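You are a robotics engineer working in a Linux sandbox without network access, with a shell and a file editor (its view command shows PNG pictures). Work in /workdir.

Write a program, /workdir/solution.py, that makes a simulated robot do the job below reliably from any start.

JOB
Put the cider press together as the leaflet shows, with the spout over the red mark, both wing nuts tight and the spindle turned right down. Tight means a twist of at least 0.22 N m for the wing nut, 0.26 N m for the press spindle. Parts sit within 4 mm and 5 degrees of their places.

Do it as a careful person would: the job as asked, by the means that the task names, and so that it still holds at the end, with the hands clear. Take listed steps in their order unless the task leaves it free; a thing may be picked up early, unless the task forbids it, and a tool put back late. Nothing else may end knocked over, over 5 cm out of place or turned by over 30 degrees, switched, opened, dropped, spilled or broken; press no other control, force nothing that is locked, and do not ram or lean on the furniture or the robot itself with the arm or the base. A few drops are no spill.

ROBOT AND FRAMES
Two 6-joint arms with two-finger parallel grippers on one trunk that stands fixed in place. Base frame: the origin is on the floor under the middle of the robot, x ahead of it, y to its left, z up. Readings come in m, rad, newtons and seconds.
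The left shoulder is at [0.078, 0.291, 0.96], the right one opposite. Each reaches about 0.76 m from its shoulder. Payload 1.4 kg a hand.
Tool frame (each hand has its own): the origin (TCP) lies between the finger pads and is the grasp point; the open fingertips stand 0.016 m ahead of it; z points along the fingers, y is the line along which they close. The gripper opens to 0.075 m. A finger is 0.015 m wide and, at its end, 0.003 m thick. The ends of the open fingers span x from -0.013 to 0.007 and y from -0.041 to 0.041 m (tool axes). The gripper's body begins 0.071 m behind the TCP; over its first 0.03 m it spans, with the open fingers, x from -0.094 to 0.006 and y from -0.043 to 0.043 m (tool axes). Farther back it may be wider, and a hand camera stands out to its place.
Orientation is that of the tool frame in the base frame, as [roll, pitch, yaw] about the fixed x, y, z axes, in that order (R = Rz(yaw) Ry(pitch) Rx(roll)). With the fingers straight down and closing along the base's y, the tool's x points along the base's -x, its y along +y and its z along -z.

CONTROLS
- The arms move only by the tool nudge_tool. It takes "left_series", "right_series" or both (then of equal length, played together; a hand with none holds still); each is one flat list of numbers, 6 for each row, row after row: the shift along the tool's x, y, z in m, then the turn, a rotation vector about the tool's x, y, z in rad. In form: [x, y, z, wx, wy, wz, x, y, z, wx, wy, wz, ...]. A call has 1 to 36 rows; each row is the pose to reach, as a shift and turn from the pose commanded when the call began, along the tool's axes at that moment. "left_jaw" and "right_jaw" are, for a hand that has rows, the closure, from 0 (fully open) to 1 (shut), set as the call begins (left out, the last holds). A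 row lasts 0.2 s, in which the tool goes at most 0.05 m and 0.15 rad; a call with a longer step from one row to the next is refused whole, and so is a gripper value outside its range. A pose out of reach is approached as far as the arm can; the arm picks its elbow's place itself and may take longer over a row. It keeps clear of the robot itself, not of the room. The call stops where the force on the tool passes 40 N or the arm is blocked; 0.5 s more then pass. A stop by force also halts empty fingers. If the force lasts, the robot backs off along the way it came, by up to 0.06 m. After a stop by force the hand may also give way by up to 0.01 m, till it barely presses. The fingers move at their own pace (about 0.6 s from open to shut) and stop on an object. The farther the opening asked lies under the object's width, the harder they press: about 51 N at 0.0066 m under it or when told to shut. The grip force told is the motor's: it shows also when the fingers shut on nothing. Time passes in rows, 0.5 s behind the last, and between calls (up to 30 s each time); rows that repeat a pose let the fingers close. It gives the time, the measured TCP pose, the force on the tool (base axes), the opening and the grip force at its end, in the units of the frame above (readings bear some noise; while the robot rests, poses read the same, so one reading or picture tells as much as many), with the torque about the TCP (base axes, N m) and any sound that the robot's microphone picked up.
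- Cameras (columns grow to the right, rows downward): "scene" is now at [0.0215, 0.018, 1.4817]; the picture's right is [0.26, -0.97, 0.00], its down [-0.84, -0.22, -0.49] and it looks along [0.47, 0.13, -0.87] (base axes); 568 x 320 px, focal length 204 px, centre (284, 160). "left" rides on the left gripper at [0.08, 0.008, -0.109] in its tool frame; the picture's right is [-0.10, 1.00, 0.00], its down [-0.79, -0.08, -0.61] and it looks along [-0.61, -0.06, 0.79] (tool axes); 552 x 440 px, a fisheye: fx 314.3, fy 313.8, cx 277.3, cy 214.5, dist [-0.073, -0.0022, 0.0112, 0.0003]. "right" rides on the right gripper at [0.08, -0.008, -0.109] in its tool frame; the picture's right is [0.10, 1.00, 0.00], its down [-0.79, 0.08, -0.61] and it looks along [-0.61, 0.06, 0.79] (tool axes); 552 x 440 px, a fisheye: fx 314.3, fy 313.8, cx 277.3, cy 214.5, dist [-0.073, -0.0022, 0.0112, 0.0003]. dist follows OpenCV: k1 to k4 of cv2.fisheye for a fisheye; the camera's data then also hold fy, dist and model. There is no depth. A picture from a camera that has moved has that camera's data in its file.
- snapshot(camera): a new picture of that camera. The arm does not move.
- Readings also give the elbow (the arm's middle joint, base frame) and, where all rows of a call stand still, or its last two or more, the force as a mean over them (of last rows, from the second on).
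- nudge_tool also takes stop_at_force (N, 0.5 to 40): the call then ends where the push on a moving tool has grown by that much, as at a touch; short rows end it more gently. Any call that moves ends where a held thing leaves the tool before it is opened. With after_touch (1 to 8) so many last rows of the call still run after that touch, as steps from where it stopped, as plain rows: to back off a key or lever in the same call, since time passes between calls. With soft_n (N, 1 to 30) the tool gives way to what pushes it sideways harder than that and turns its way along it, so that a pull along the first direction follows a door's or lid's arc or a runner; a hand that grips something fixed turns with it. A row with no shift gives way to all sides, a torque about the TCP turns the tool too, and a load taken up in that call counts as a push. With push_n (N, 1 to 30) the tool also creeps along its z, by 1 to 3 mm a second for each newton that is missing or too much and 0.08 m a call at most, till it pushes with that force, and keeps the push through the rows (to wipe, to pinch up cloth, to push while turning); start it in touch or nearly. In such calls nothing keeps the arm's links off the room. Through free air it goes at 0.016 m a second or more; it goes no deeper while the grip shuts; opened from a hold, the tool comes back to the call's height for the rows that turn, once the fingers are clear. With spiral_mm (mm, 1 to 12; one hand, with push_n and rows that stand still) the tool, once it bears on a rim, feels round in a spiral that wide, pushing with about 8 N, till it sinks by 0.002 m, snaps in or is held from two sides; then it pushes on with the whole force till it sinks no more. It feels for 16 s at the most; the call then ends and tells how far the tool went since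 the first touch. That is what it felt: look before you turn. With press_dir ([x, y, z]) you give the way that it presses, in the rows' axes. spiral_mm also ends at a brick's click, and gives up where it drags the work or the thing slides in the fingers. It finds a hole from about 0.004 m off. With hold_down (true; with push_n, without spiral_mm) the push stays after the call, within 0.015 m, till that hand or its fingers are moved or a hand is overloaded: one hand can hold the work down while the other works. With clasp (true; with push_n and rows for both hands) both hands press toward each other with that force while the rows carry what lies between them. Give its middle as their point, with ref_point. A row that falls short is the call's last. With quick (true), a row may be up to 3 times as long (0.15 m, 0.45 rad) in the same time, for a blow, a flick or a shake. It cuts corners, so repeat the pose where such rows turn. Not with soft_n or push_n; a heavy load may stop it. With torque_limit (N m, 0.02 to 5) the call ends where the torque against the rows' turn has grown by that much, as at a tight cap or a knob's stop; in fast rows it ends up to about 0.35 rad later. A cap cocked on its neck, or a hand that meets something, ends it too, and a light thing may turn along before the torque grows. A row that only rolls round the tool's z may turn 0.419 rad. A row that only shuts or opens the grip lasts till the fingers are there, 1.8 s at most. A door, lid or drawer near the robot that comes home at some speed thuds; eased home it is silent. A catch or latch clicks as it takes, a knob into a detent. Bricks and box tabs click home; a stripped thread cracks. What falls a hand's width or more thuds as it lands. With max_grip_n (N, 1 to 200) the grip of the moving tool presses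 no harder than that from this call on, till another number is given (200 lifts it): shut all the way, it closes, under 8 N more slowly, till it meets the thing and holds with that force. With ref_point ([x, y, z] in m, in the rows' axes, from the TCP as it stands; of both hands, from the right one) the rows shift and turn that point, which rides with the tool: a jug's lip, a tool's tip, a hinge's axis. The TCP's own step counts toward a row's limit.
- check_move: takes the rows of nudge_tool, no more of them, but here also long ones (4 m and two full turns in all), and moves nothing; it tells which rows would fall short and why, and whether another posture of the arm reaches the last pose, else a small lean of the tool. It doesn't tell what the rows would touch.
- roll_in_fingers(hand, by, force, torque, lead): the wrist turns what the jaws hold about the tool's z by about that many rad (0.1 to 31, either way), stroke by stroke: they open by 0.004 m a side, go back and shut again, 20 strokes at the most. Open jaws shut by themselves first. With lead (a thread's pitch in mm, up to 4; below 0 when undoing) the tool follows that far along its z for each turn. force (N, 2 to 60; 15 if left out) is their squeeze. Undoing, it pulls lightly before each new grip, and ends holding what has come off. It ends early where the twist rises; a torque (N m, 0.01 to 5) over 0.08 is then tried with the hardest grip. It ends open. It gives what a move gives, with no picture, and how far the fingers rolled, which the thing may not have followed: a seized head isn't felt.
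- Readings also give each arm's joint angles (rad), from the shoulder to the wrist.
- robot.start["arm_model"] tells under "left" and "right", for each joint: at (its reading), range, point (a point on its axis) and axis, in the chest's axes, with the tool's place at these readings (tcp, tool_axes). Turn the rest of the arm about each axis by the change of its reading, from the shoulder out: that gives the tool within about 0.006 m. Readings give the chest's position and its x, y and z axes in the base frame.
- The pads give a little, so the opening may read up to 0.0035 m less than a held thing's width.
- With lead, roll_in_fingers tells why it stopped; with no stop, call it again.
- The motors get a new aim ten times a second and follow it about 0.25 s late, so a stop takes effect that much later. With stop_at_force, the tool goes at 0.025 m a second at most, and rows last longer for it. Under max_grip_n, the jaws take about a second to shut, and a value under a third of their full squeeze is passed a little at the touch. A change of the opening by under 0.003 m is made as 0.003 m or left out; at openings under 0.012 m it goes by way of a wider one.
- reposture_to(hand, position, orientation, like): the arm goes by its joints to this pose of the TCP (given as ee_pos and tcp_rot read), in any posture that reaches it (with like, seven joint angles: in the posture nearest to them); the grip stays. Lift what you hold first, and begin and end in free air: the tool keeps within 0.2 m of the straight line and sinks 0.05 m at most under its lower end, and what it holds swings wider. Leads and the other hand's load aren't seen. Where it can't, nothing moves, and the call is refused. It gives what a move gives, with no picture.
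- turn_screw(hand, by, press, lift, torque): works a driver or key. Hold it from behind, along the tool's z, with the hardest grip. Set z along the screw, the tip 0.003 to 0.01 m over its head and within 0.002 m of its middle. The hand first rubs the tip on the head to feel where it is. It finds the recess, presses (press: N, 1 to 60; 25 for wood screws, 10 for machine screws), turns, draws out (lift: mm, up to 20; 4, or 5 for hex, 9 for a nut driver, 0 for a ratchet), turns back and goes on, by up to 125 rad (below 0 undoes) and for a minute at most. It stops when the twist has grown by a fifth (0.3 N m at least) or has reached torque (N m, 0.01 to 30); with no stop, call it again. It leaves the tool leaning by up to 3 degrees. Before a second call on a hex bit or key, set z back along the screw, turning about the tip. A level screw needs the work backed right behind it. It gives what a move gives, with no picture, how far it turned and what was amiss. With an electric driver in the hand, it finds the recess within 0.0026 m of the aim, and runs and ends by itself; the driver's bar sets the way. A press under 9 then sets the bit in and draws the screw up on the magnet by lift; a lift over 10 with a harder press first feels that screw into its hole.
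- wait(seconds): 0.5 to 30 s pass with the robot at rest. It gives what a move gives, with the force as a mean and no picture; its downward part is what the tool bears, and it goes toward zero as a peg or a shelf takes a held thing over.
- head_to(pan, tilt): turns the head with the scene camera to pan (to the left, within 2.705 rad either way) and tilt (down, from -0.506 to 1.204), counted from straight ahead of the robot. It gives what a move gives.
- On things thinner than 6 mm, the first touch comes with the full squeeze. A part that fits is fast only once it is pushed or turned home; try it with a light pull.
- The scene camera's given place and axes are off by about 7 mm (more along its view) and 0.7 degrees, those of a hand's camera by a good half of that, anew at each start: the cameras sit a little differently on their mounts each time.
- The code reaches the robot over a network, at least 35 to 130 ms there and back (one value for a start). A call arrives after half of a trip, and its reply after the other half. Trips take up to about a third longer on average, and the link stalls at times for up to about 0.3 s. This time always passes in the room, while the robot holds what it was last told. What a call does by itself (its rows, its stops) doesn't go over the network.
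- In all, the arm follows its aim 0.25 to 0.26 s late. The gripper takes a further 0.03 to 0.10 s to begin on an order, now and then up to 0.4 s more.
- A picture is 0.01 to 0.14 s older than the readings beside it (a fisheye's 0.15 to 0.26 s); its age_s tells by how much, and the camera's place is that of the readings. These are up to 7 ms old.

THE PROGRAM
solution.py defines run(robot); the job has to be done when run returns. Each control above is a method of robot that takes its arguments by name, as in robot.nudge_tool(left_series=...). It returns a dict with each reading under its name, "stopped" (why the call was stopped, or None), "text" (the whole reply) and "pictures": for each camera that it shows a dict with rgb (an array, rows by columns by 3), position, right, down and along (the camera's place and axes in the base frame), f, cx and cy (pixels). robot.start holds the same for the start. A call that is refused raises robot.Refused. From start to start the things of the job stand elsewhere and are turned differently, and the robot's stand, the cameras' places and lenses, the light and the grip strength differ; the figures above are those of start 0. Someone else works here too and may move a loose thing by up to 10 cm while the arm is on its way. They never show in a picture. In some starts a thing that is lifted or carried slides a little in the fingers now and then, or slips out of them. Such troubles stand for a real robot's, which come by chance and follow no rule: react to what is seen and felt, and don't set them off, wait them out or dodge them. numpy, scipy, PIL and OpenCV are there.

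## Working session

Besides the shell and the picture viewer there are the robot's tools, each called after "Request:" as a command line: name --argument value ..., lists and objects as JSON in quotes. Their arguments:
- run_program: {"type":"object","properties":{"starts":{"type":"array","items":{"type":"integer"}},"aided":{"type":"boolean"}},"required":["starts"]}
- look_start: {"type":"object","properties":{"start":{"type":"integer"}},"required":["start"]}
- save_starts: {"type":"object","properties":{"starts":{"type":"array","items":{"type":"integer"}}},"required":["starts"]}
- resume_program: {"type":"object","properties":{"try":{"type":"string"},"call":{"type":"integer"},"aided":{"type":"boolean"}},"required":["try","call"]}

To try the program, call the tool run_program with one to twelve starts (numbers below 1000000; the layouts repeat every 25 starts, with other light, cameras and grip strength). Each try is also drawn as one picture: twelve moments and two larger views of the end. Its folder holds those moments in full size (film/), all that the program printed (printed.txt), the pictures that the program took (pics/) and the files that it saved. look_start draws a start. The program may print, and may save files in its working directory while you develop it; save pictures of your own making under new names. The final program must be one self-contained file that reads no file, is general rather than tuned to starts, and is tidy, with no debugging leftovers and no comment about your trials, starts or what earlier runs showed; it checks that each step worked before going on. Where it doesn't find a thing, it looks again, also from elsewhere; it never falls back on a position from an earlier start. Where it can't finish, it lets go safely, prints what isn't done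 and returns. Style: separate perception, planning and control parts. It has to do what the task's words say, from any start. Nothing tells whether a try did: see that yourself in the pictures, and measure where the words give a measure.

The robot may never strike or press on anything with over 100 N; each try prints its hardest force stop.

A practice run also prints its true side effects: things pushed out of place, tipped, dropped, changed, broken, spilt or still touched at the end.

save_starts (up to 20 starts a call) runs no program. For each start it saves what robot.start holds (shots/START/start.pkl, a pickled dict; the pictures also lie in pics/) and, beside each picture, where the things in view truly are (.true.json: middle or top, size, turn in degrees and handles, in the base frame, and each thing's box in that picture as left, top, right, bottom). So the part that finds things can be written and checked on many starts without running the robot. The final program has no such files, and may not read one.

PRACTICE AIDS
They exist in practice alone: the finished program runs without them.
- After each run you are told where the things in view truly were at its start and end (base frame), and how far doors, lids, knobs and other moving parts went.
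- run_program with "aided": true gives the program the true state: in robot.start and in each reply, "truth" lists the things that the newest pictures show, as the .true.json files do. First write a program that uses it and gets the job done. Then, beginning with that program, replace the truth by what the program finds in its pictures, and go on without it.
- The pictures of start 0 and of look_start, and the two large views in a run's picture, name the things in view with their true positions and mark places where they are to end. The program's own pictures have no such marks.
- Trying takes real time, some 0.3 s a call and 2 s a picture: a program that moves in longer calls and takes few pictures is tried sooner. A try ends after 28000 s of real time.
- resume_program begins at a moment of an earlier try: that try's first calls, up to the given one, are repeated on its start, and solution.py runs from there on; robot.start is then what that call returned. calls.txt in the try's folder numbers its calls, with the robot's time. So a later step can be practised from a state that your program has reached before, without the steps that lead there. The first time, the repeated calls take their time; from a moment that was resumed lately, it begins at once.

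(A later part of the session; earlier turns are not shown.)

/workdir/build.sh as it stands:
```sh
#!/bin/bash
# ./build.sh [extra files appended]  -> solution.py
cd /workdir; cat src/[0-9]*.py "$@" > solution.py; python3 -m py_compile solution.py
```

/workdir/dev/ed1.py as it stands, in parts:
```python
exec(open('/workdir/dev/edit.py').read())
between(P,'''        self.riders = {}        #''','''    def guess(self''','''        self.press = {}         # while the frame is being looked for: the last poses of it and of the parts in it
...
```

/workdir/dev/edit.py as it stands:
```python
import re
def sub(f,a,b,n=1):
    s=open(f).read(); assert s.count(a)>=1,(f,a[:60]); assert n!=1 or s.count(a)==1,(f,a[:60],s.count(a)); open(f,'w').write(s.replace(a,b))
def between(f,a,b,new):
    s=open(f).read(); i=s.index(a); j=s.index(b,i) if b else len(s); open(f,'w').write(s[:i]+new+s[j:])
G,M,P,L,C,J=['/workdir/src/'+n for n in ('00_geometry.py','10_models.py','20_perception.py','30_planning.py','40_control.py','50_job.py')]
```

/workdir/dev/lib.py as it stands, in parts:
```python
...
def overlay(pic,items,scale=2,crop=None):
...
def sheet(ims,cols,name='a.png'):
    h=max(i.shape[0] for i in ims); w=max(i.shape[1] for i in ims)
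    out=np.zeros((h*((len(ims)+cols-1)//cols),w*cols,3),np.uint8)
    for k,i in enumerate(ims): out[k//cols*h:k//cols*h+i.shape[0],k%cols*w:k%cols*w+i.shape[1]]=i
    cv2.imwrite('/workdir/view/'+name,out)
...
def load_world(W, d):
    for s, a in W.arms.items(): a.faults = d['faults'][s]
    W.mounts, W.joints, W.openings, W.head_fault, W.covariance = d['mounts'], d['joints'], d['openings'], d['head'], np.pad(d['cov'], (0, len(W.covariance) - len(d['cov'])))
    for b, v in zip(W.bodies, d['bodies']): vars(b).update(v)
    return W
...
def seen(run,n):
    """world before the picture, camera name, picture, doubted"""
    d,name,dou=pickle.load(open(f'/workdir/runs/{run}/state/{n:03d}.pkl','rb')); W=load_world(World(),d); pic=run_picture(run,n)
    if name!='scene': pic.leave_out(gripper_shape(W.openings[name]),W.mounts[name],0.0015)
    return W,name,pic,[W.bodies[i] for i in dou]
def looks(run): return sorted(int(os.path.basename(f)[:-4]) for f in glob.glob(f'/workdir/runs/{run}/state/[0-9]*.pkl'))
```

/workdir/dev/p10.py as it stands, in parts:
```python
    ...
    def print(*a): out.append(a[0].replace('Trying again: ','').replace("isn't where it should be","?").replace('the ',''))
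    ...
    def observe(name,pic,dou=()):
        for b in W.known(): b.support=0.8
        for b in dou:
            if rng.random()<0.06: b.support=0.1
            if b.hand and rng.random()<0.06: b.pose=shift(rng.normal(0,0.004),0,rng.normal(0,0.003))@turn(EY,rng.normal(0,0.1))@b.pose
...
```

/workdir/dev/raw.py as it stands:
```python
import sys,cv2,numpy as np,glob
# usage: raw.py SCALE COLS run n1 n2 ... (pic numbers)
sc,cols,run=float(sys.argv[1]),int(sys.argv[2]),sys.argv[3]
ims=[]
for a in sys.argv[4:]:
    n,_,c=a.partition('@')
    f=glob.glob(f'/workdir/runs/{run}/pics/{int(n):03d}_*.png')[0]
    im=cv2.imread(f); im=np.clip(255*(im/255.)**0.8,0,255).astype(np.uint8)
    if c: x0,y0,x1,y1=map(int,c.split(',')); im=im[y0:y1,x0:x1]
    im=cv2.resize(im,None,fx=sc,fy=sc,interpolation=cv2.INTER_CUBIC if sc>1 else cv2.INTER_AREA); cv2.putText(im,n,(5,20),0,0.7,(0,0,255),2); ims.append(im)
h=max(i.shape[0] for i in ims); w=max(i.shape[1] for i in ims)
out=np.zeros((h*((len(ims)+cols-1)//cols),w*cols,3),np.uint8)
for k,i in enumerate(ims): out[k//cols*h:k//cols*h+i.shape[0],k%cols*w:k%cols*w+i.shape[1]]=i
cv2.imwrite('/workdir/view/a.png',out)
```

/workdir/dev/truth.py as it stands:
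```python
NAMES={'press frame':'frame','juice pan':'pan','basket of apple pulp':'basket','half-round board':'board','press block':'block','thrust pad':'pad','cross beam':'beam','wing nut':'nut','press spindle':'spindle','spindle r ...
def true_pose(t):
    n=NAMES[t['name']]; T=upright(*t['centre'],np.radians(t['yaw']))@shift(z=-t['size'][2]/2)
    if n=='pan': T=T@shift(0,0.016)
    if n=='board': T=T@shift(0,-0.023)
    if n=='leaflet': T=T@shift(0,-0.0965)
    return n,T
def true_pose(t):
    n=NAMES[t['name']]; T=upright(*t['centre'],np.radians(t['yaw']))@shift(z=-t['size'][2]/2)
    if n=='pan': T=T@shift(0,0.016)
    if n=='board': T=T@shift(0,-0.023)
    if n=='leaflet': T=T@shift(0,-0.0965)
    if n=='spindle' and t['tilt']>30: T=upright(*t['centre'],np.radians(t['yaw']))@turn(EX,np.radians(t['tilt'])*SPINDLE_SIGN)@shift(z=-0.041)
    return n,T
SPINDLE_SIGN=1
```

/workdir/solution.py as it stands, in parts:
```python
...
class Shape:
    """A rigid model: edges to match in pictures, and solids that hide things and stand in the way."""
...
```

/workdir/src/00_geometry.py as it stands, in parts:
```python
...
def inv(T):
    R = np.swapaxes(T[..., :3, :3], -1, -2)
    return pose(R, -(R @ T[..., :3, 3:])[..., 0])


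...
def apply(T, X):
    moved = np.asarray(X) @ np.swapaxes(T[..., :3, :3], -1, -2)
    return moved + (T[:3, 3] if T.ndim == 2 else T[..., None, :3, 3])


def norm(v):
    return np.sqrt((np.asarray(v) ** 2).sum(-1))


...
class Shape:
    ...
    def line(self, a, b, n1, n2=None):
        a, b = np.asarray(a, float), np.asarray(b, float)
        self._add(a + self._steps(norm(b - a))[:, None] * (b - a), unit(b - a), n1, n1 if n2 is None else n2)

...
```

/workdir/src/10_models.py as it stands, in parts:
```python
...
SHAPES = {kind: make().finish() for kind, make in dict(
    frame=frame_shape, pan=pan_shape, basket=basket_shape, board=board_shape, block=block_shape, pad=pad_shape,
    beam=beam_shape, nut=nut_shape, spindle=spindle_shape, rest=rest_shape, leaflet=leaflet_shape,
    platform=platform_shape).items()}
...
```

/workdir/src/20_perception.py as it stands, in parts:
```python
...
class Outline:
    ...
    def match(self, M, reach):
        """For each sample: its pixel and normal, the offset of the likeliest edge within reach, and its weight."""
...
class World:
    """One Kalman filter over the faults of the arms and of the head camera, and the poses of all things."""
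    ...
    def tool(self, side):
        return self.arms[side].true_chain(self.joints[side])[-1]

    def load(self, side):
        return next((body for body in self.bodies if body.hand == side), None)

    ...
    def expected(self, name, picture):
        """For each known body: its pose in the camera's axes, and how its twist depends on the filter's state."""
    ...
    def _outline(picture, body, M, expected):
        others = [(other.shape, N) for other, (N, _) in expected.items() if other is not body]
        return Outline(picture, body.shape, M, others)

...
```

```bash
cd /workdir && sed -n 1,150p src/20_perception.py; grep -n -i "platform" src/*.py; grep -n "def hides" -A22 src/00_geometry.py
```

```text
# ======================================================================== perception

WORKPLACE = np.array([(0.14, -0.45), (0.9, 0.66)])      # the corners of the area in which things are looked for
CELL = 0.002


def grid(area, step, z):
    x, y = np.mgrid[area[0, 0]:area[1, 0]:step, area[0, 1]:area[1, 1]:step]
    return np.stack([x, y, np.full_like(x, z)], -1)


class Picture:
    """A camera's picture, with the strength of its edges in each direction."""

    def __init__(self, data):
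        self.rgb = np.ascontiguousarray(data["rgb"])
        self.focal = np.array([data["f"], data.get("fy", data["f"])], float)
        self.centre = np.array([data["cx"], data["cy"]], float)
        self.dist = np.asarray(data["dist"], float) if data.get("model") == "fisheye" else None
        axes = np.array([data["right"], data["down"], data["along"]], float).T
        self.given = pose(Rotation.from_matrix(axes).as_matrix(), data["position"])
        image = cv2.GaussianBlur(self.rgb.astype(np.float32), (0, 0), 0.6)
        level = cv2.GaussianBlur(image.mean(2), (0, 0), 6) + 25
        gx, gy = (cv2.Scharr(image, cv2.CV_32F, *d) / (32 * level[..., None]) for d in ((1, 0), (0, 1)))
        self.sharp = np.dstack([(gx * gx).mean(2), (gx * gy).mean(2), (gy * gy).mean(2)])
        self.soft = 2 * cv2.GaussianBlur(self.sharp, (0, 0), 1.5)
        self.pose, self.maps = self.given, {}
        self.usable = np.zeros(level.shape, bool)
        self.usable[3:-3, 3:-3] = True
        if self.dist is not None:
            v, u = np.indices(level.shape)
            self.usable &= np.hypot(u - self.centre[0], v - self.centre[1]) < 0.93 * self.focal[0]

    def project(self, X):
        """Pixels of points given in the camera's axes."""
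        if self.dist is None:
            return X[..., :2] / np.maximum(X[..., 2:], 1e-3) * self.focal + self.centre
        r = np.hypot(X[..., 0], X[..., 1]) + 1e-9
        angle = np.minimum(np.arctan2(r, X[..., 2]), 1.6)
        a2, k = angle * angle, self.dist
        scale = angle * (1 + a2 * (k[0] + a2 * (k[1] + a2 * (k[2] + a2 * k[3])))) / r
        return X[..., :2] * scale[..., None] * self.focal + self.centre

    def rays(self, pixels):
        xy = (np.asarray(pixels, float) - self.centre) / self.focal
        if self.dist is not None:
            xy = cv2.fisheye.undistortPoints(xy.reshape(-1, 1, 2), np.eye(3), self.dist).reshape(xy.shape)
        return unit(np.concatenate([xy, np.ones_like(xy[..., :1])], -1))

    def leave_out(self, shape, eye_pose, grow):
        """Bars the pixels that a shape covers; eye_pose is the camera's pose in the shape's axes."""
        height, width = self.usable.shape
        v, u = np.mgrid[0:height:2, 0:width:2] + 0.5
        far = apply(eye_pose, self.rays(np.stack([u, v], -1).reshape(-1, 2)))
        covered = shape.hides(eye_pose[:3, 3], far, grow).reshape(u.shape)
        self.usable &= ~covered.repeat(2, 0).repeat(2, 1)[:height, :width]

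    def shows(self, pixels):
        u, v = np.rint(pixels[..., 0]).astype(int), np.rint(pixels[..., 1]).astype(int)
        return self.usable[np.clip(v, 0, self.usable.shape[0] - 1), np.clip(u, 0, self.usable.shape[1] - 1)]

    def strength(self, pixels, normal, soft=False):
        """Contrast across the given directions, less that along them."""
        J = cv2.remap(self.soft if soft else self.sharp, pixels.astype(np.float32), None, cv2.INTER_LINEAR)
        nx, ny = normal[..., 0].astype(np.float32), normal[..., 1].astype(np.float32)
        across = np.maximum(J[..., 0] * nx * nx + 2 * J[..., 1] * nx * ny + J[..., 2] * ny * ny, 0)
        return np.maximum(np.sqrt(across) - 0.7 * np.sqrt(np.maximum(J[..., 0] + J[..., 2] - across, 0)), 0)

    def normals(self, X, tangent):
        pixels = self.project(X)
        along = unit(self.project(X + 1e-4 * tangent) - pixels)
        return pixels, np.stack([-along[..., 1], along[..., 0]], -1)

    def locate(self, X):
        """Pixels of points given in the base frame."""
        return self.project(apply(inv(self.pose), X))

    def tints(self, pixels):
        """The logarithms of red over blue and of red over green."""
        rgb = cv2.remap(self.rgb, pixels.reshape(1, -1, 2).astype(np.float32), None, cv2.INTER_LINEAR) + 4.0
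        return np.log(rgb[0, :, :1] / rgb[0, :, :0:-1]).reshape(pixels.shape)

    def painted(self, kind, poses):
        """For each pose, the share of a part's least matching colour that the picture bears out."""
        table = self.locate(grid(WORKPLACE, 0.02, TABLE))
        grey = np.percentile(self.tints(table[self.shows(table)]), 35, 0) if self.shows(table).sum() > 20 else 0
        shares = []
        for colour, points in PAINT[kind]:
            pixels = self.locate(apply(poses, points))
            warm, red = np.moveaxis(self.tints(pixels) - grey, -1, 0)
            fits = dict(red=red > 0.4, wood=(warm > 0.22) & (red < 0.5), grey=warm < 0.3)[colour]
            shares.append(np.where(self.shows(pixels), fits, 0.4).mean(1))
        return np.min(shares, 0)

    def covers(self, area):
        """The corners of that part of an area which the picture shows from near enough; None if there is none."""
        X = grid(area, 0.01, TABLE)
        X = X[self.shows(self.locate(X)) & (norm(X - self.pose[:3, 3]) < (0.65 if self.dist is not None else 2))]
        return np.array([X[:, :2].min(0), X[:, :2].max(0)]) if len(X) > 10 else None

    def edge_maps(self, area, height, cell):
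        """How clearly, from 0 to 255, a level edge shows at that height: a map for each of eight directions."""
        key = area.tobytes(), height, cell
        if key not in self.maps:
            pixels = self.locate(grid(area, CELL, height)).astype(np.float32)
            dx, dy = np.gradient(pixels, axis=(0, 1))
            shown, self.maps[key] = self.shows(pixels), []
            for angle in np.arange(8, dtype=np.float32) * np.pi / 8:
                along = np.cos(angle) * dx + np.sin(angle) * dy
                length = cv2.magnitude(*cv2.split(along))[..., None] + 1e-9
                strength = self.strength(pixels, along[..., ::-1] * np.float32([-1, 1]) / length)
                clear = np.where(shown, 255 * strength ** 2 / (strength ** 2 + 0.025 ** 2), 50).astype(np.uint8)
                clear = cv2.blur(cv2.dilate(clear, np.ones((cell // 2 * 2 + 1,) * 2)), (2 * cell - 1,) * 2)
                self.maps[key].append(clear[::cell, ::cell].astype(np.uint16))
        return self.maps[key]


class Outline:
    """The edges of a shape that a picture should show when the shape has about the pose M in the camera's axes."""

    def __init__(self, picture, shape, M, others=()):
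        self.picture, self.shape = picture, shape
        eye = inv(M)[:3, 3]
        X, tangent = shape.edges(eye)
        seen = picture.shows(picture.project(apply(M, X)))
        X, tangent = X[seen], tangent[seen]
        seen = ~shape.hides(eye, X)
        for other, N in others:
            a, b = apply(M, shape.middle), apply(N, other.middle)
            if norm(unit(a) - unit(b)) < 1.2 * (shape.radius / norm(a) + other.radius / norm(b)):
                seen &= ~other.hides(inv(N)[:3, 3], apply(inv(N) @ M, X), -0.0002)
        self.X, self.tangent = X[seen], tangent[seen]
        near = np.flatnonzero(norm(self.X - shape.telltale) < 0.015) if shape.telltale else []
        self.telltale = near if len(near) > 24 else None        # the samples on the telltale, if that is in view

    def __len__(self):
        return len(self.X)

    def match(self, M, reach):
        """For each sample: its pixel and normal, the offset of the likeliest edge within reach, and its weight."""
        pixels, normal = self.picture.normals(apply(M, self.X), self.tangent @ M[:3, :3].T)
        steps = np.arange(-reach - 0.5, reach + 0.51, 0.5)
        profile = self.picture.strength(pixels[:, None] + steps[:, None] * normal[:, None], normal[:, None])
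        inner = profile[:, 1:-1]
        clear = ((inner > profile[:, :-2]) & (inner >= profile[:, 2:])) * inner ** 2 / (inner ** 2 + 0.02 ** 2)
        k = (clear * inner ** 0.25 * np.exp(-0.5 * (steps[1:-1] / (0.6 * reach)) ** 2)).argmax(1)
        i = np.arange(len(k))
        a, b, c = profile[i, k], profile[i, k + 1], profile[i, k + 2]
src/10_models.py:136:def platform_shape():
src/10_models.py:153:    platform=platform_shape).items()}
src/20_perception.py:286:             "nut", "nut", "platform")
src/20_perception.py:298:        self["platform"].pose, self["platform"].sure = np.eye(4), True
src/20_perception.py:321:                                            if not body.hand and body.kind != "platform"])
src/20_perception.py:502:            if small or body.hand not in (None, name) or (body.kind == "platform" and name != "scene"):
191:    def hides(self, eye, X, grow=-0.0003):
192-        """Which of the points lie behind or inside a solid, with the solids grown by that much."""
193-        hidden = np.zeros(len(X), bool)
194-        with np.errstate(divide="ignore", invalid="ignore"):
195-            for planes in self.hulls:
196-                rate = (X - eye) @ planes[:, :3].T
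197-                t = (grow - planes[:, :3] @ eye - planes[:, 3]) / rate
198-                enter, leave = np.where(rate < 0, t, 0).max(1), np.where(rate >= 0, t, 1).min(1)
199-                hidden |= (enter < leave) & (enter < 1)
200-            for at, back, radius, z0, z1, bore, _ in self.cylinders:
201-                e, d = apply(back, eye), (X - eye) @ at[:3, :3]
202-                a, b, c = (d[:, :2] ** 2).sum(1), d[:, :2] @ e[:2], e[:2] @ e[:2]
203-                ta, tb = (z0 - grow - e[2]) / d[:, 2], (z1 + grow - e[2]) / d[:, 2]
204-                root = np.sqrt(b * b - a * (c - (radius + grow) ** 2))
205-                enter = np.maximum(np.maximum(np.minimum(ta, tb), (-b - root) / a), 0)
206-                leave = np.minimum(np.minimum(np.maximum(ta, tb), (-b + root) / a), 1)
207-                hit = enter < leave
208-                if bore:
209-                    hit &= np.maximum(*(a * t * t + 2 * b * t + c for t in (enter, leave))) > (bore - grow) ** 2
210-                hidden |= hit
211-        return hidden
212-
213-    def distance(self, X):
```

```bash
cd /workdir && sed -n 440,545p src/20_perception.py; sed -n 130,156p src/10_models.py; cat dev/p8.py; cat par.sh
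```

```text
        M = outline.refine(M, covariance, (2, 1.5, 1.5))
        return M, outline, outline.support(M)

    def try_fit(self, name, picture, body):
        """The outline and the support of the body's best pose in the picture; nothing is learnt from it."""
        _, outline, support = self._best_fit(picture, body, self.expected(name, picture))
        return outline, support or 0.0

    def calibrated(self, name, picture):
        """Whether it is known well enough where the camera looks."""
        slope = self.camera(name, picture)[1][3:]
        return np.trace(slope @ self.covariance @ slope.T) < 0.025 ** 2

    def snapshot(self):
        return (self.covariance.copy(), self.head_fault, [arm.faults for arm in self.arms.values()],
                [(body.pose, body.support) for body in self.bodies])

    def return_to(self, snapshot):
        self.covariance, self.head_fault, faults, states = snapshot
        for arm, arm_faults in zip(self.arms.values(), faults):
            arm.faults = arm_faults
        for body, state in zip(self.bodies, states):
            body.pose, body.support = state

    def doubt(self, name, picture, body, spread=None):
        """Allows for a larger shift of the body, or for one of this spread, if the picture fits clearly better so."""
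        expected, kept = self.expected(name, picture), self.covariance.copy()
        near = self._best_fit(picture, body, expected)[2]
        if spread is not None:
            self.loosen(body, spread)
        elif body.hand:
            self.slide(body, 0.004, 0.12)
        else:
            self.shake(body, 0.005, 0.002 / body.shape.radius + 0.02)
        wide = self._best_fit(picture, body, expected)[2]
        lead = dict(pad=0.15, spindle=0.15, nut=0.1).get(body.kind, 0.02) if body.hand else 0.07
        if near is None or wide is None or wide < max(near + lead, self.AGREES):
            self.covariance = kept

    def choose(self, name, picture, body, poses, spread, base=None):
        """Starts the body anew from the pose that the picture bears out best; in doubt, from the first."""
        supports = []
        for T in poses:
            self.put(body, T, spread, base)
            supports.append(self.try_fit(name, picture, body)[1] + 0.04 * (not supports))
        self.put(body, poses[np.argmax(supports)], spread, base)

    def learn(self, name, picture, doubted=(), only=None):
        """Fits the known things to a picture one by one, best known and largest first, and learns from each fit."""
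        for body in doubted:
            self.doubt(name, picture, body)
        expected = self.expected(name, picture)

        def rank(body):
            M = expected[body][0]
            own = np.sqrt(np.trace(self.covariance[body.block, body.block][:3, :3]))
            return (own + 0.003) * norm(apply(M, body.shape.middle)) / body.shape.radius + (body.kind == "leaflet")

        for body in only or sorted(expected, key=rank):
            body.support = None
            M, slope = expected[body]
            small = body.shape.radius < 0.03 * norm(apply(M, body.shape.middle))
            if small or body.hand not in (None, name) or (body.kind == "platform" and name != "scene"):
                continue
            fit, outline, body.support = self._best_fit(picture, body, expected)
            if body.support is None or body.support < self.AGREES:
                continue
            H, g = outline.normal_equations(fit, 1.5)
            spread = self.covariance @ slope.T
            gain = spread @ np.linalg.inv(np.eye(6) + H @ slope @ spread)
            self._correct(gain @ (g + H @ to_twist(inv(M) @ fit)))
            self.covariance -= gain @ H @ spread.T
            self.covariance = (self.covariance + self.covariance.T) / 2
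            expected = self.expected(name, picture)
        picture.pose = self.camera(name, picture)[0]

    def observe(self, name, picture, doubted=()):
        """Learns from a picture. If it fits badly, it is tried again with less taken for known."""
        before = self.snapshot()
        self.learn(name, picture, doubted)
        seen = {body: body.support for body in self.known() if body.support is not None}
        if name in self.arms and seen and (min(seen.values()) < self.AGREES or sum(seen.values()) < 0.55 * len(seen)):
            first = self.snapshot()
            self.return_to(before)
            self.covariance[self.blocks[name], self.blocks[name]] += np.diag((0.3 * Kinematics.FAULT_SPREAD) ** 2)
            for body in seen:
                self.loosen(body, resting(0.002, 0.0015 / body.shape.radius, 0, 0) * (not body.hand))
            self.learn(name, picture, doubted)
            if sum((body.support or 0) - support - 0.03 for body, support in seen.items()) < 0.3:
                self.return_to(first)
                picture.pose = self.camera(name, picture)[0]
        self._watch(self["frame"])

    @staticmethod
    def _watch(body):
        """A body that three pictures running fail to show in its place has to be found anew."""
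        if body.sure and body.support is not None:
            body.misses = (body.misses + 1) * (body.support < 0.3)
            body.sure = body.misses < 3


class Finder:
    """Finds the things whose places aren't known."""

    def __init__(self, world):
        self.world = world
    for a, b in zip(corners, np.roll(corners, 1, 0)):
        S.line(a, b, unit(np.array([0, -0.265, 0.154])))
    S.hull(np.vstack([corners, [(-0.21, 0.193, 0), (0.21, 0.193, 0)]]), edges=False)
    return S


def platform_shape():
    """The plate that carries the robot's arms, with their feet and the mast, in the base frame."""
    S = Shape(0.008)
    front, side, top = 0.166, 0.445, 0.845
    S.box(0.4, 2 * side, TABLE, top, shift(front - 0.2), edges=False)
    S.cylinder(0.05, top, 1.35, shift(-0.03), ends=(False, False), outline=False)
    S.line((front, -side, top), (front, side, top), EZ)
    S.spacing = 0.002
    for s in (-1, 1):
        S.line((0.11, s * side, top), (front, s * side, top), EZ)
        S.cylinder(0.065, top, 1.05, shift(0.06, s * 0.3), ends=(False, False), outline=False)
    return S


SHAPES = {kind: make().finish() for kind, make in dict(
    frame=frame_shape, pan=pan_shape, basket=basket_shape, board=board_shape, block=block_shape, pad=pad_shape,
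    beam=beam_shape, nut=nut_shape, spindle=spindle_shape, rest=rest_shape, leaflet=leaflet_shape,
    platform=platform_shape).items()}
TABLE_TOP = Shape(1)
TABLE_TOP.box(4, 4, 0, TABLE)
ORDER = ("pan", "basket", "board", "block", "pad", "beam", "nut", "spindle")      # as in the leaflet
src=open('/workdir/dev/p3.py').read()
head,rest=src.split('\n',1); exec(head)
if 'NOCOL' in os.environ: Route._column=lambda s,end:[s.ends[end:end+1]]
ST=[]; _find=Route.find
def find(s):
    t=time.time()
    try: p=_find(s)
    except Trouble: ST.append((0,0,time.time()-t,0)); raise
    ST.append((s.berth,s._lack(p,0.016).max(),time.time()-t,len(p))); return p
Route.find=find
exec(rest)
ST=np.array(ST); builtins.print({b:int((ST[:,0]==b).sum()) for b in (0.016,0.01,0.006,0)},'lack',(np.sort(ST[:,1])[-8:]*1e3).round(1),'time',ST[:,2].sum().round(),'len',ST[:,3].sum())
#!/bin/bash
# runs a dev script twice (arg 0 and 1) in parallel
export OMP_NUM_THREADS=1 OPENBLAS_NUM_THREADS=1; cd /workdir
timeout 570 python3 $1 0 "${@:2}" > /tmp/a0 2>&1 & timeout 570 python3 $1 1 "${@:2}" > /tmp/a1 2>&1; wait; cat /tmp/a0 /tmp/a1
```

```bash
cd /workdir && cat dev/fake.py; cat dev/lib.py | head -80
```

```text
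"""kinematic stand-in: perfect perception, no physics"""
exec(open('/workdir/dev/lib.py').read())
class Fake:
    Refused=RuntimeError
    def __init__(s):
        s.start=start_data(0); s.T={k:read_tool(s.start,k) for k in ('left','right')}; s.w={'left':OPEN,'right':OPEN}; s.t=0; s.n=0; s.looks=0; s.width=0
    def reply(s):
        r=dict(stopped=None,time=s.t,text='')
        for k,T in s.T.items(): r.update({k+'_ee_pos':T[:3,3],k+'_tcp_rot':Rotation.from_matrix(T[:3,:3]).as_euler('xyz'),k+'_force':[0,0,0],k+'_moment':[0,0,0],k+'_gripper_width':s.w[k]})
        return r
    def nudge_tool(s,**k):
        side='left' if 'left_series' in k else 'right'; rows=np.array(k[side+'_series']).reshape(-1,6); assert len(rows)<=36
        P=s.T[side]@from_twist(np.vstack([np.zeros(6),rows])); d,a=gap(P[:-1],P[1:]); assert d.max()<0.05 and a.max()<0.15,(d.max(),a.max())
        m=Kinematics(side).ideal_joints(P)[1].min(); assert m>-0.001,m
        s.T[side]=P[-1]; s.t+=0.2*len(rows)+0.6; s.n+=1
        if side+'_jaw' in k: s.w[side]=max(OPEN*(1-k[side+'_jaw']),s.width if k[side+'_jaw']==1 else 0)
        return s.reply()
def fake_assembly(f):
    r=Fake(); A=Assembly(r); W=A.world
    for t in pickle.load(open(f,'rb')):
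        n,T=true_pose(t); b=[b for b in W.all(n) if b.pose is None][0]; W.put(b,T,resting(0.001,0.01)); b.sure=True
    W.table()
    for side,h in A.hands.items():
        r.T[side]=h.arm.overhead(0.22,0.5*h.arm.sign,1.06); h._read(r.reply()); h.aim=h.reading; W.mounts[side]=h.nominal_mount
    def observe(*d):
        r.looks+=1
        for b in W.known(): b.support=0.8
    W.observe=W.learn=observe; W.doubt=lambda *a:0; A.picture=lambda h:1
    pinch,pick,twist=A.pinch,A.pick,A.twist; A.log=[]; A.strokes=0
    def p(hand,body,grasp,*a): r.width=grasp.width; return pinch(hand,body,grasp,*a)
    def q(hand,body,grasp,*a): A.log.append(hand.side[0]+f'{180-tilt_of(body.pose@grasp.pose)/DEG:.0f}'); return pick(hand,body,grasp,*a)
    def t(hand,body,*a): A.strokes+=1; return twist(hand,body,*a)[0], W.place_of(body)[2,3]-TABLE<THREADS[body.kind].home+0.0005
    def h(body,hl):
        D=hl.way[-1]; m=apply(body.pose,body.shape.middle); A.log.append(f"H{hl.side[0]}{body.kind[:2]}w{hl.grasp.width*1e3:.0f}c{hl.grasp.cost:.1f}{'^' if hl.way[1,2,3]>0.01 else '_'}{norm(apply(D,m)-m)*100:.0f}/{yaw_of(D)/DEG:.0f} "); return haul(body,hl)
    haul=A.haul; A.pinch,A.pick,A.twist,A.haul=p,q,t,h; W.choose=lambda n,p,b,poses,sp,base=None: W.put(b,poses[0],sp,base)
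    return A
"""dev helpers: loads the production sources into this namespace"""
import glob,pickle,json,time,sys,os
for _f in sorted(glob.glob('/workdir/src/[0-9]*.py')): exec(compile(open(_f).read(),_f,'exec'))
exec(open('/workdir/dev/truth.py').read())
np.set_printoptions(precision=3,suppress=True,linewidth=170)
def overlay(pic,items,scale=2,crop=None):
    im=np.clip(255*(pic.rgb[:,:,::-1]/255.)**0.75,0,255).astype(np.uint8)
    im=cv2.resize(im,None,fx=scale,fy=scale,interpolation=cv2.INTER_CUBIC)
    for i,(shape,M) in enumerate(items):
        o=Outline(pic,shape,M,items[:i]+items[i+1:])
        if not len(o): continue
        px,n,off,w=o.match(M,1.5)
        for p,ww in zip((px+0.5)*scale-0.5,w):
            u,v=int(round(p[0])),int(round(p[1]))
            im[max(v-1,0):v+1,max(u-1,0):u+1]=(0,255,0) if ww>0.3 else (255,0,255)
    if crop is not None: im=im[int(crop[1]*scale):int(crop[3]*scale),int(crop[0]*scale):int(crop[2]*scale)]
    return im
def sheet(ims,cols,name='a.png'):
    h=max(i.shape[0] for i in ims); w=max(i.shape[1] for i in ims)
    out=np.zeros((h*((len(ims)+cols-1)//cols),w*cols,3),np.uint8)
    for k,i in enumerate(ims): out[k//cols*h:k//cols*h+i.shape[0],k%cols*w:k%cols*w+i.shape[1]]=i
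    cv2.imwrite('/workdir/view/'+name,out)
def read_tool(d,side): return pose(Rotation.from_euler('xyz',d[side+'_tcp_rot']).as_matrix(),d[side+'_ee_pos'])
def start_data(s): return pickle.load(open(f'/workdir/shots/{s%25}/start.pkl','rb'))
def start_truth(s):
    T={}
    for f in glob.glob(f'/workdir/shots/{s%25}/pics/*.true.json'):
        for t in json.load(open(f))['things']: T[t['name'],tuple(t['centre'])]=t
    return list(T.values())
def layout_world(f):
    W=World()
    for t in pickle.load(open(f,'rb')):
        n,T=true_pose(t); b=[b for b in W.all(n) if b.pose is None][0]; W.put(b,T,resting(0.001,0.01))
    for s,a in W.arms.items():
        T=shift(0.22,0.5*a.sign,1.06)@turn(EZ,0.9*a.sign)@turn(EY,np.pi-0.2); W.arm_moved(s,a.ideal_joints(T)[0],OPEN)
    return W
def load_world(W, d):
    for s, a in W.arms.items(): a.faults = d['faults'][s]
    W.mounts, W.joints, W.openings, W.head_fault, W.covariance = d['mounts'], d['joints'], d['openings'], d['head'], np.pad(d['cov'], (0, len(W.covariance) - len(d['cov'])))
    for b, v in zip(W.bodies, d['bodies']): vars(b).update(v)
    return W
def state(run,n):
    return load_world(World(),pickle.load(open(f'/workdir/runs/{run}/state/{n:03d}.pkl' if isinstance(n,int) else f'/workdir/runs/{run}/state/{n}.pkl','rb'))[0])
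def run_picture(run,n):
    """the picture of the snapshot with my call number n"""
    calls=[int(l.split()[0]) for l in open(f'/workdir/runs/{run}/calls.txt') if 'snapshot' in l]
    f=sorted((f for f in glob.glob(f'/workdir/runs/{run}/pics/*.json') if 'true' not in f),key=lambda f:int(os.path.basename(f).split('_')[0]))[-len(calls):][calls.index(n)]
    d=json.load(open(f)); d['rgb']=cv2.imread(f[:-5]+'.png')[:,:,::-1]
    return Picture(d)
def top_view(W,title='',s=650):
    im=np.full((int(0.85*s),int(1.15*s),3),255,np.uint8)
    def px(X): return np.stack([(0.65-X[...,1])*s,(0.9-X[...,0])*s],-1)
    for b in W.known():
        for p in px(apply(W.place_of(b),b.shape.samples[:,0])): cv2.circle(im,(int(p[0]),int(p[1])),0,(0,0,200) if b.kind=='spindle' else (0,0,0))
    for a in W.arms.values():
        c=px(a.base).astype(int); cv2.circle(im,tuple(c),4,(200,0,0),-1)
        for r in (0.4,0.6): cv2.circle(im,tuple(c),int(r*s),(220,200,200),1)
    cv2.line(im,(0,int(0.74*s)),(2000,int(0.74*s)),(0,150,0)); cv2.putText(im,title,(5,20),0,0.7,(0,0,255),2)
    return im
def truth_files(): return {int(f.split('start')[1].split('/')[0])%25:f for f in sorted(glob.glob('/workdir/runs/*/truth.pkl'))}
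def seen(run,n):
    """world before the picture, camera name, picture, doubted"""
    d,name,dou=pickle.load(open(f'/workdir/runs/{run}/state/{n:03d}.pkl','rb')); W=load_world(World(),d); pic=run_picture(run,n)
    if name!='scene': pic.leave_out(gripper_shape(W.openings[name]),W.mounts[name],0.0015)
    return W,name,pic,[W.bodies[i] for i in dou]
def looks(run): return sorted(int(os.path.basename(f)[:-4]) for f in glob.glob(f'/workdir/runs/{run}/state/[0-9]*.pkl'))
```

```bash
cd /workdir && grep -n "class Shape" -A22 src/00_geometry.py; cat > dev/a20.py <<'E'
exec(open('/workdir/dev/lib.py').read())
runs=sorted(os.path.basename(f) for f in glob.glob('/workdir/runs/03[68]_start*'))[int(sys.argv[1])::2]
for run in runs:
    out={'left':[],'right':[]}
    for n in looks(run)[8:90:2]:
        try: W,name,pic,_=seen(run,n)
        except Exception as e: continue
        if name=='scene': continue
        ex=W.expected(name,pic); b=W['platform']; M=ex[b][0]
        o=W._outline(pic,b,M,ex)
        if len(o)<25: continue
        px,nr,off,w=o.match(M,25)
        d=norm(apply(M,o.X))
        if (w>0.5).sum()>15: out[name].append(np.median((np.abs(off)*d/314)[w>0.5])*1e3)
    print(run,{k:np.round(v,1).tolist()[:9] for k,v in out.items()})
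E
./par.sh dev/a20.py
```

```text
125:class Shape:
126-    """A rigid model: edges to match in pictures, and solids that hide things and stand in the way."""
127-
128-    def __init__(self, spacing):
129-        self.spacing = spacing
130-        self.samples = np.zeros((0, 4, 3))      # point, tangent and the normals of the two faces
131-        self.hulls, self.cylinders = [], []
132-        self.telltale = None                    # the middle of a small feature without which a fit may be false
133-
134-    def _add(self, *columns):
135-        self.samples = np.vstack([self.samples, np.stack(np.broadcast_arrays(*columns), 1)])
136-
137-    def _steps(self, length):
138-        count = max(2, int(round(length / self.spacing)))
139-        return (np.arange(count) + 0.5) / count
140-
141-    def line(self, a, b, n1, n2=None):
142-        a, b = np.asarray(a, float), np.asarray(b, float)
143-        self._add(a + self._steps(norm(b - a))[:, None] * (b - a), unit(b - a), n1, n1 if n2 is None else n2)
144-
145-    def circle(self, radius, z, up=1, out=0, at=np.eye(4), span=(0, 2 * np.pi)):
146-        """An edge between a face that looks up (1) or down (-1) and one that looks out (1) or in (-1); 0 for none."""
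147-        a = span[0] + self._steps(max(radius * (span[1] - span[0]), 10 * self.spacing)) * (span[1] - span[0])
036_start220 {'left': [9.6, 11.0, 11.3, 17.0, 13.5, 13.4, 13.8, 13.5, 13.3], 'right': []}
036_start223 {'left': [28.5, 39.7, 12.7, 10.9, 14.7, 8.5, 12.7, 14.5, 17.6], 'right': []}
036_start226 {'left': [16.6, 12.4, 12.0, 13.4, 12.8], 'right': []}
036_start235 {'left': [14.4, 9.1, 13.4, 12.5, 12.7, 13.6, 12.9, 6.6, 7.1], 'right': [10.4, 9.9, 14.6]}
036_start241 {'left': [0.4, 7.1, 7.5, 8.3, 9.4, 9.6, 12.5, 4.1, 8.3], 'right': [0.7]}
038_start243 {'left': [14.2, 12.7, 12.2, 13.1, 12.5, 12.7, 13.1, 11.9, 12.3], 'right': [16.4, 14.8, 14.3, 14.7]}
038_start251 {'left': [14.2, 14.3, 13.9, 14.0, 7.0, 8.3, 13.6, 14.0, 13.9], 'right': [9.2, 10.6]}
038_start259 {'left': [12.3, 12.3, 12.8, 12.9, 13.0, 14.0, 13.6, 14.0, 13.7], 'right': []}
038_start261 {'left': [14.2, 13.7, 9.1, 11.8, 11.5, 15.1, 14.2, 13.2, 13.3], 'right': []}
038_start263 {'left': [7.3, 8.6, 11.7, 11.1, 11.9, 12.3, 12.4, 12.2, 12.2], 'right': [8.6]}
036_start221 {'left': [11.6, 11.0, 12.3, 8.3, 9.2], 'right': [15.4, 14.2, 13.3, 16.4, 14.9, 15.9, 15.0]}
036_start224 {'left': [8.1, 9.4, 8.1, 2.3, 12.1, 11.3, 10.3, 10.6, 9.5], 'right': [18.9, 15.0, 13.6, 13.3, 14.1, 14.2, 13.8]}
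036_start234 {'left': [8.5, 9.8, 10.9, 9.5, 14.6, 14.2, 14.2, 12.4, 13.5], 'right': []}
036_start236 {'left': [9.2, 13.4, 11.3, 11.5, 15.4, 14.3, 14.3, 14.4, 12.4], 'right': [7.0]}
036_start242 {'left': [9.6, 11.6, 12.4, 9.2, 11.2, 11.3, 11.6, 11.8, 9.4], 'right': []}
038_start244 {'left': [11.3, 6.2, 3.9, 1.6, 5.6], 'right': [23.6, 21.8]}
038_start253 {'left': [10.2, 10.6, 10.6, 15.6, 15.4, 14.1, 16.5, 16.3, 16.1], 'right': []}
038_start260 {'left': [10.4, 10.4, 16.3, 7.9, 11.6, 12.7, 14.9, 8.2, 25.0], 'right': []}
038_start262 {'left': [13.6, 13.4, 13.9, 13.8, 12.9, 11.7, 13.4, 11.7, 12.0], 'right': []}
038_start266 {'left': [7.6, 8.3, 15.1, 17.0, 13.7, 17.0, 16.4, 12.8, 9.3], 'right': []}
```

```bash
cd /workdir && cat > dev/a20.py <<'E'
exec(open('/workdir/dev/lib.py').read())
runs=sorted(os.path.basename(f) for f in glob.glob('/workdir/runs/03[68]_start*'))[int(sys.argv[1])::2]
ims=[]
for run in runs:
    out={'left':[],'right':[]}
    for n in looks(run)[8:110]:
        d,name,dou=pickle.load(open(f'/workdir/runs/{run}/state/{n:03d}.pkl','rb'))
        if name=='scene': continue
        W=load_world(World(),d)
        if (W.tool(name)@W.mounts[name])[0,3]>0.17: continue
        W,name,pic,_=seen(run,n)
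        ex=W.expected(name,pic); b=W['platform']; M=ex[b][0]
        o=W._outline(pic,b,M,ex)
        if len(o)<12: continue
        px,nr,off,w=o.match(M,25)
        d=norm(apply(M,o.X))
        if (w>0.5).sum()>8:
            out[name].append(np.median((off*d/314)[w>0.5])*1e3)
            if len(out[name])==1 and len(ims)<6: ims.append(overlay(pic,[(b.shape,M)],1))
    print(run,{k:np.round(v,1).tolist()[:9] for k,v in out.items()})
if sys.argv[1]=='0': sheet(ims,3)
E
./par.sh dev/a20.py
```

```text
036_start220 {'left': [], 'right': [2.1, 6.5]}
036_start223 {'left': [], 'right': []}
036_start226 {'left': [0.4, -0.1, 0.4], 'right': []}
036_start235 {'left': [], 'right': []}
036_start241 {'left': [], 'right': []}
038_start243 {'left': [], 'right': []}
038_start251 {'left': [-1.9, 1.6, -2.0], 'right': []}
038_start259 {'left': [], 'right': []}
038_start261 {'left': [], 'right': []}
038_start263 {'left': [], 'right': [1.3]}
036_start221 {'left': [], 'right': []}
036_start224 {'left': [0.7, -0.8, 0.6, 2.1, -1.2, -1.0, -1.2], 'right': []}
036_start234 {'left': [], 'right': []}
036_start236 {'left': [], 'right': []}
036_start242 {'left': [], 'right': []}
038_start244 {'left': [], 'right': []}
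038_start253 {'left': [], 'right': []}
038_start260 {'left': [6.4, -0.9, 1.3], 'right': []}
038_start262 {'left': [], 'right': []}
038_start266 {'left': [], 'right': []}
```

```bash
cd /workdir && python3 - <<'E'
exec(open('dev/edit.py').read())
sub(G, """        self.telltale = None                    # the middle of a small feature without which a fit may be false
""", """        self.telltale = None                    # the middle of a small feature without which a fit may be false
        self.halo = -0.0002                     # how far beyond its solids it may hide other things
""")
sub(M, """    S.spacing = 0.002
    for s in (-1, 1):
        S.line((0.11, s * side, top)""", """    S.spacing, S.halo = 0.002, 0.007
    for s in (-1, 1):
        S.line((0.11, s * side, top)""")
sub(P, "apply(inv(N) @ M, X), -0.0002)", "apply(inv(N) @ M, X), other.halo)")
E
sed -n 545,640p src/20_perception.py
cat > dev/pl.py <<'E'
import glob,os,sys
run='/workdir/runs/'+sys.argv[1]
pics=sorted((os.path.basename(f) for f in glob.glob(run+'/pics/*.png')),key=lambda f:int(f.split('_')[0]))
snaps=[l.split() for l in open(run+'/calls.txt') if 'snapshot' in l]
off=len(pics)-len(snaps)
print(' '.join(f"{int(p.split('_')[0])}{p.split('_')[1][0]}@{float(s[1]):.0f}" for p,s in zip(pics[off:],snaps) if float(sys.argv[2])<float(s[1])<float(sys.argv[3])))
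E
python3 dev/pl.py 039_start274 60 230
```

```text
        self.world = world
        self.press = {}         # while the frame is being looked for: the last poses of it and of the parts in it

    def forget(self, body):
        if body.kind == "frame" and body.pose is not None:
            self.press = {other: other.pose for other in self.world.known() if other.fitted}
            for other in self.press:
                other.pose = None
        body.pose, body.sure, body.misses, body.fitted = None, False, 0, body.kind == "frame"

    def guess(self, body, T):
        """Starts the body from a rough pose. A frame brings its parts along, and then keeps facing the same way."""
        riders = [other for other in self.press if other is not body] if body.kind == "frame" else []
        if riders and gap(self.press[body], T)[1] > np.pi / 2:
            T = T @ turn(EZ, np.pi)
        lateral, yaw = 0.002 + 0.015 * body.shape.radius, min(0.15, 0.008 / body.shape.radius)
        aloft, in_rest = propped(body.kind, T), body.kind == "spindle" and not tipped(T)
        self.world.lay(body, T, resting(lateral, yaw, 0.004 if aloft or in_rest else 0.0003, 0.08 if aloft else 0.002))
        for other in riders:
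            self.world.put(other, T @ inv(self.press[body]) @ self.press[other], resting(0.002, 0.05), body)

    def view(self, picture, body, poses):
        """For each pose: whether the picture would show the body well, how much of it overlaps the known things there,
        and whether it would touch one."""
        X, eye = apply(poses, body.shape.bulk).reshape(-1, 3), picture.pose[:3, 3]
        (hidden, overlap), distance = np.zeros((2, len(X)), bool), np.full(len(X), np.inf)
        for other in self.world.known():
            if other is not body and not (other.fitted and body.fitted):
                local, e = (apply(inv(self.world.place_of(other)), v) for v in (X, eye))
                hidden |= other.shape.hides(e, local)
                slack = 0.02 * ((body.kind, other.kind) == ("spindle", "rest"))     # the spindle may stand in the rest
                distance = np.minimum(distance, other.shape.distance(local) + slack)
                overlap |= other.shape.hides(e, 2 * local - e, 0.004) & (other.kind != "rest")
        shown, hidden, inside, overlap, touching = (v.reshape(len(poses), len(body.shape.bulk)).mean(1) for v in (
            picture.shows(picture.locate(X)), hidden, distance < -0.002, overlap, distance < 0.006))
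        size = picture.focal[0] * body.shape.radius / norm(poses[:, :3, 3] - eye)
        return (shown > 0.8) & (hidden < 0.4) & (inside < 0.1) & (size > 13.5), overlap, touching > 0

    def detect(self, name, picture, body, area):
        """Starts the body from the pose in which the picture shows it clearly, if there is one in the area."""
        poses, scores = map(np.concatenate, zip(*(sweep(picture, body.shape, lie, area) for lie in body.lies)))
        turns = dict(frame=2, pan=4).get(body.kind, 1)
        headings = turn(EZ, np.arange(turns) * 2 * np.pi / turns)
        poses = (poses[np.argsort(-scores)[:1500], None] @ headings).reshape(-1, 4, 4)
        poses = poses[picture.painted(body.kind, poses) > 0.45]
        good, overlap, touching = self.view(picture, body, poses)
        aloft = propped(body.kind, poses)
        doubt = np.where(aloft, 0.06, 0.25 * overlap * (body.shape.radius < 0.06))
        order = sorted(np.flatnonzero(good & (touching | ~aloft)), key=lambda i: overlap[i] > 0.5 and not aloft[i])
        best, most = None, 0
        for i in order[:8 + len(body.lies) // 2]:
            self.guess(body, poses[i])
            outline, support = self.world.try_fit(name, picture, body)
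            merit = (support - doubt[i]) * (outline.telltale is not None or not body.shape.telltale)
            if merit > CLEARLY[body.kind] and (merit - 0.3) * np.sqrt(len(outline)) > most:
                best, most = poses[i], (merit - 0.3) * np.sqrt(len(outline))
        self.forget(body)
        if best is not None:
            self.guess(body, best)
            self.world.learn(name, picture, only=[body])
        return best is not None

    def confirm(self, name, picture, body):
        """Finds the body afresh. If it is where it was seen before, it is sure; if it stays unseen, it is given up."""
        world, middle = self.world, apply(body.pose, body.shape.middle)
        before, kept, misses = body.pose, world.snapshot(), body.misses + picture.shows(picture.locate(middle))
        area = picture.covers(middle[:2] + np.array([[-0.03], [0.03]]))
        if area is not None and self.view(picture, body, before[None])[0][0]:
            self.forget(body)
            found = self.detect(name, picture, body, area)
            if found and body.shape.apart(inv(before) @ body.pose) > 0.01:
                return
            world.return_to(kept)
            body.sure, misses = found, 0 if found else misses + 2
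        body.misses = misses
        if misses > 4 and not body.sure:
            self.forget(body)

    def search(self, name, picture):
        """Learns from the known things in a picture, checks the unsure ones, and looks for the missing ones."""
        world = self.world
        world.observe(name, picture)
        area = picture.covers(WORKPLACE)
        for body in world.bodies if area is not None and world.calibrated(name, picture) else ():
            if body.pose is not None and not body.sure and name != "scene":
                self.confirm(name, picture, body)
            if body.pose is None and not body.sure:
                body.sure = self.detect(name, picture, body, area) and body.kind == "leaflet"
29l@62 32l@70 35l@77 38l@85 43l@96 45l@100 48l@109 51l@112 56l@122 64l@136 67l@144 69l@148 74l@152 80l@159 83l@179 87l@184 91l@188 96l@192 98l@194 102l@198 104l@199 107l@200 112l@207 115l@212 118l@217 123l@223 126l@230
```

```bash
cd /workdir && python dev/raw.py 0.5 5 039_start274 29 32 35 38 43 45 48 51 56 64 67 69 74 80 83 87 91 96 98 102
```

```text
(no output)
```

View /workdir/view/a.png

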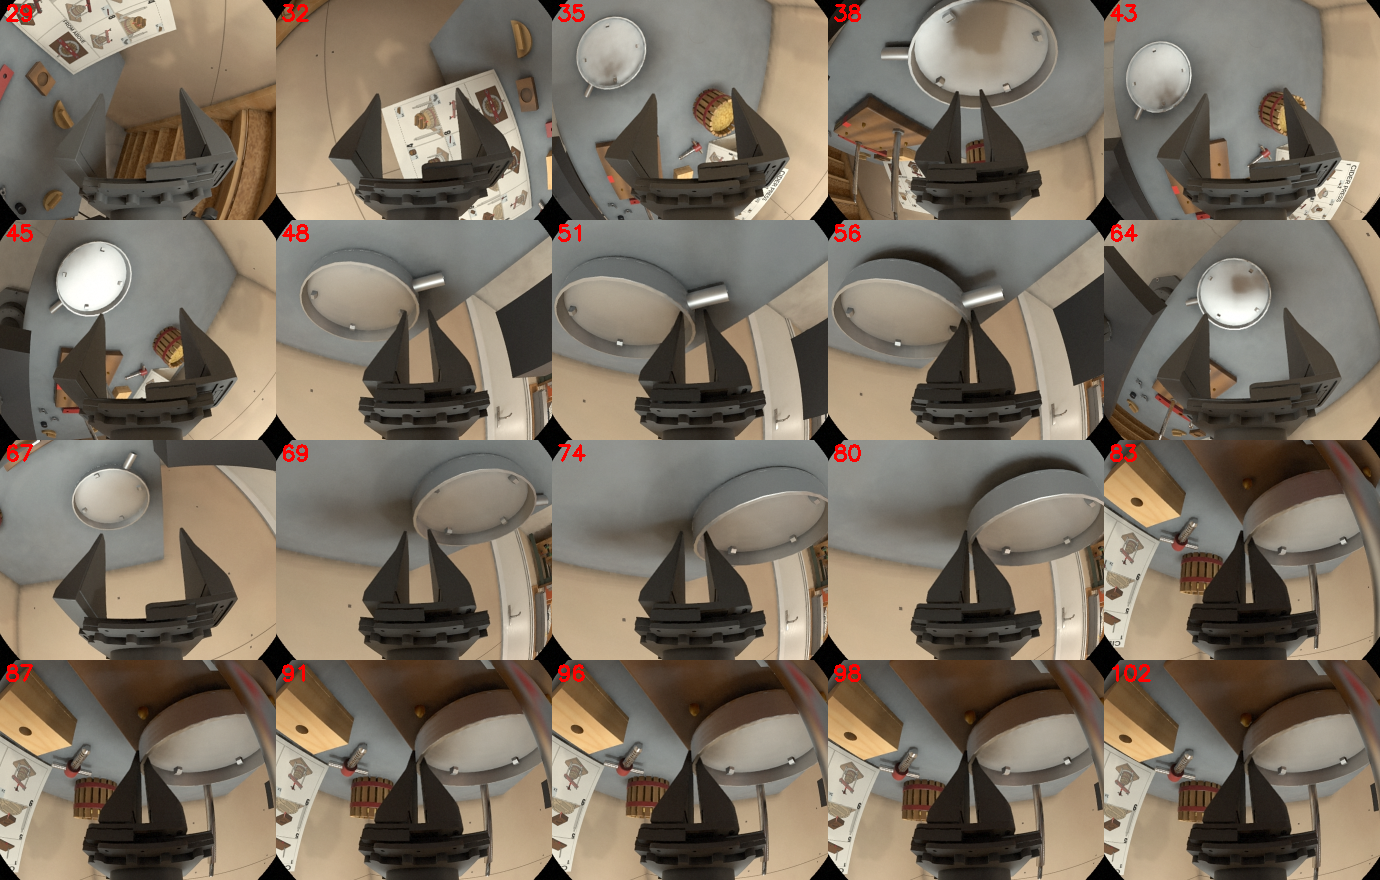

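```bash
cd /workdir && cat > dev/a21.py <<'E'
exec(open('/workdir/dev/lib.py').read())
runs=['036_start220','036_start224','036_start226','038_start251','038_start260','038_start263'][int(sys.argv[1])::2]
for run in runs:
    for n in looks(run):
        d,name,dou=pickle.load(open(f'/workdir/runs/{run}/state/{n:03d}.pkl','rb'))
        W=load_world(World(),d)
        if name!='scene' and (W.tool(name)@W.mounts[name])[0,3]>0.18: continue
        res=[]
        for halo in (-0.0002,0.007):
            SHAPES['platform'].halo=halo
            W,name,pic,dou=seen(run,n); W.observe(name,pic,dou)
            res.append([b.support for b in W.bodies])
        print(run,n,name,[b.kind for b in dou],[(b.kind,a and round(a,2),c and round(c,2)) for b,a,c in zip(W.bodies,*res) if (a is None)!=(c is None) or (a and abs(a-c)>0.03)])
E
./par.sh dev/a21.py | grep -v "\] \[\]$"; ./par.sh dev/p8.py 20 24 0 10 | tail -12 | cut -c1-220
```

```text
036_start220 358 right ['nut'] [('frame', 0.01, None), ('pan', 0.0, None)]
036_start226 129 left ['board'] [('board', 0.67, 0.75)]
038_start260 173 left ['board'] [('board', 0.6, 0.65)]
038_start260 177 left ['board'] [('board', 0.68, 0.73)]
036_start224 222 left ['pad'] [('pad', 0.58, 0.75), ('nut', 0.61, 0.86)]
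036_start224 388 left ['nut'] [('nut', 0.67, 0.57)]
038_start251 149 left ['board'] [('board', 0.59, 0.86)]
038_start251 154 left ['board'] [('board', 0.78, 0.72)]
20 pan l22|bas l22|boa l22|boa l30|blo l0|pad l8|bea l22|nut l8l15|nut l15|spi Hlspw9c2.5_6/-68 l39(9s) 33s sim 287s
0 pan l8|bas l22|boa l22|boa r15|blo r15|pad r15|bea l0|nut r15|nut r30|spi l22 16s sim 277s
rss 205
{0.016: 48, 0.01: 1, 0.006: 0, 0: 0} lack [-0.5 -0.4 -0.3 -0.3 -0.2 -0.1  0.5  0.5] time 29.0 len 7360.0
24 pan l15|bas l22|boa l8|boa r38|blo r30l8|pad l8|bea l0|nut l8|nut l15|spi Hlspw14c1.0^3/54 l24 32s sim 303s
10 pan l8(18s)|bas l30|boa l8|boa l8|blo l22|pad r8l15|bea l22|nut r38|nut r8l15|spi Hrspw14c0.8_19/68 r14l39 44s sim 370s
rss 205
{0.016: 58, 0.01: 2, 0.006: 0, 0: 0} lack [-0.3 -0.3 -0.2 -0.1 -0.1  0.5  0.6  1.1] time 49.0 len 8687.0
```

```bash
cd /workdir && ./build.sh && awk 'length>120' solution.py | wc -l && cp -r src old/src_040
diff runs/039_start270/solution.py solution.py
```

```text
0
132a133
>         self.halo = -0.0002                     # how far beyond its solids it may hide other things
380c381
<     S.spacing = 0.002
---
>     S.spacing, S.halo = 0.002, 0.007
755c756
<                 seen &= ~other.hides(inv(N)[:3, 3], apply(inv(N) @ M, X), -0.0002)
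---
>                 seen &= ~other.hides(inv(N)[:3, 3], apply(inv(N) @ M, X), other.halo)
```

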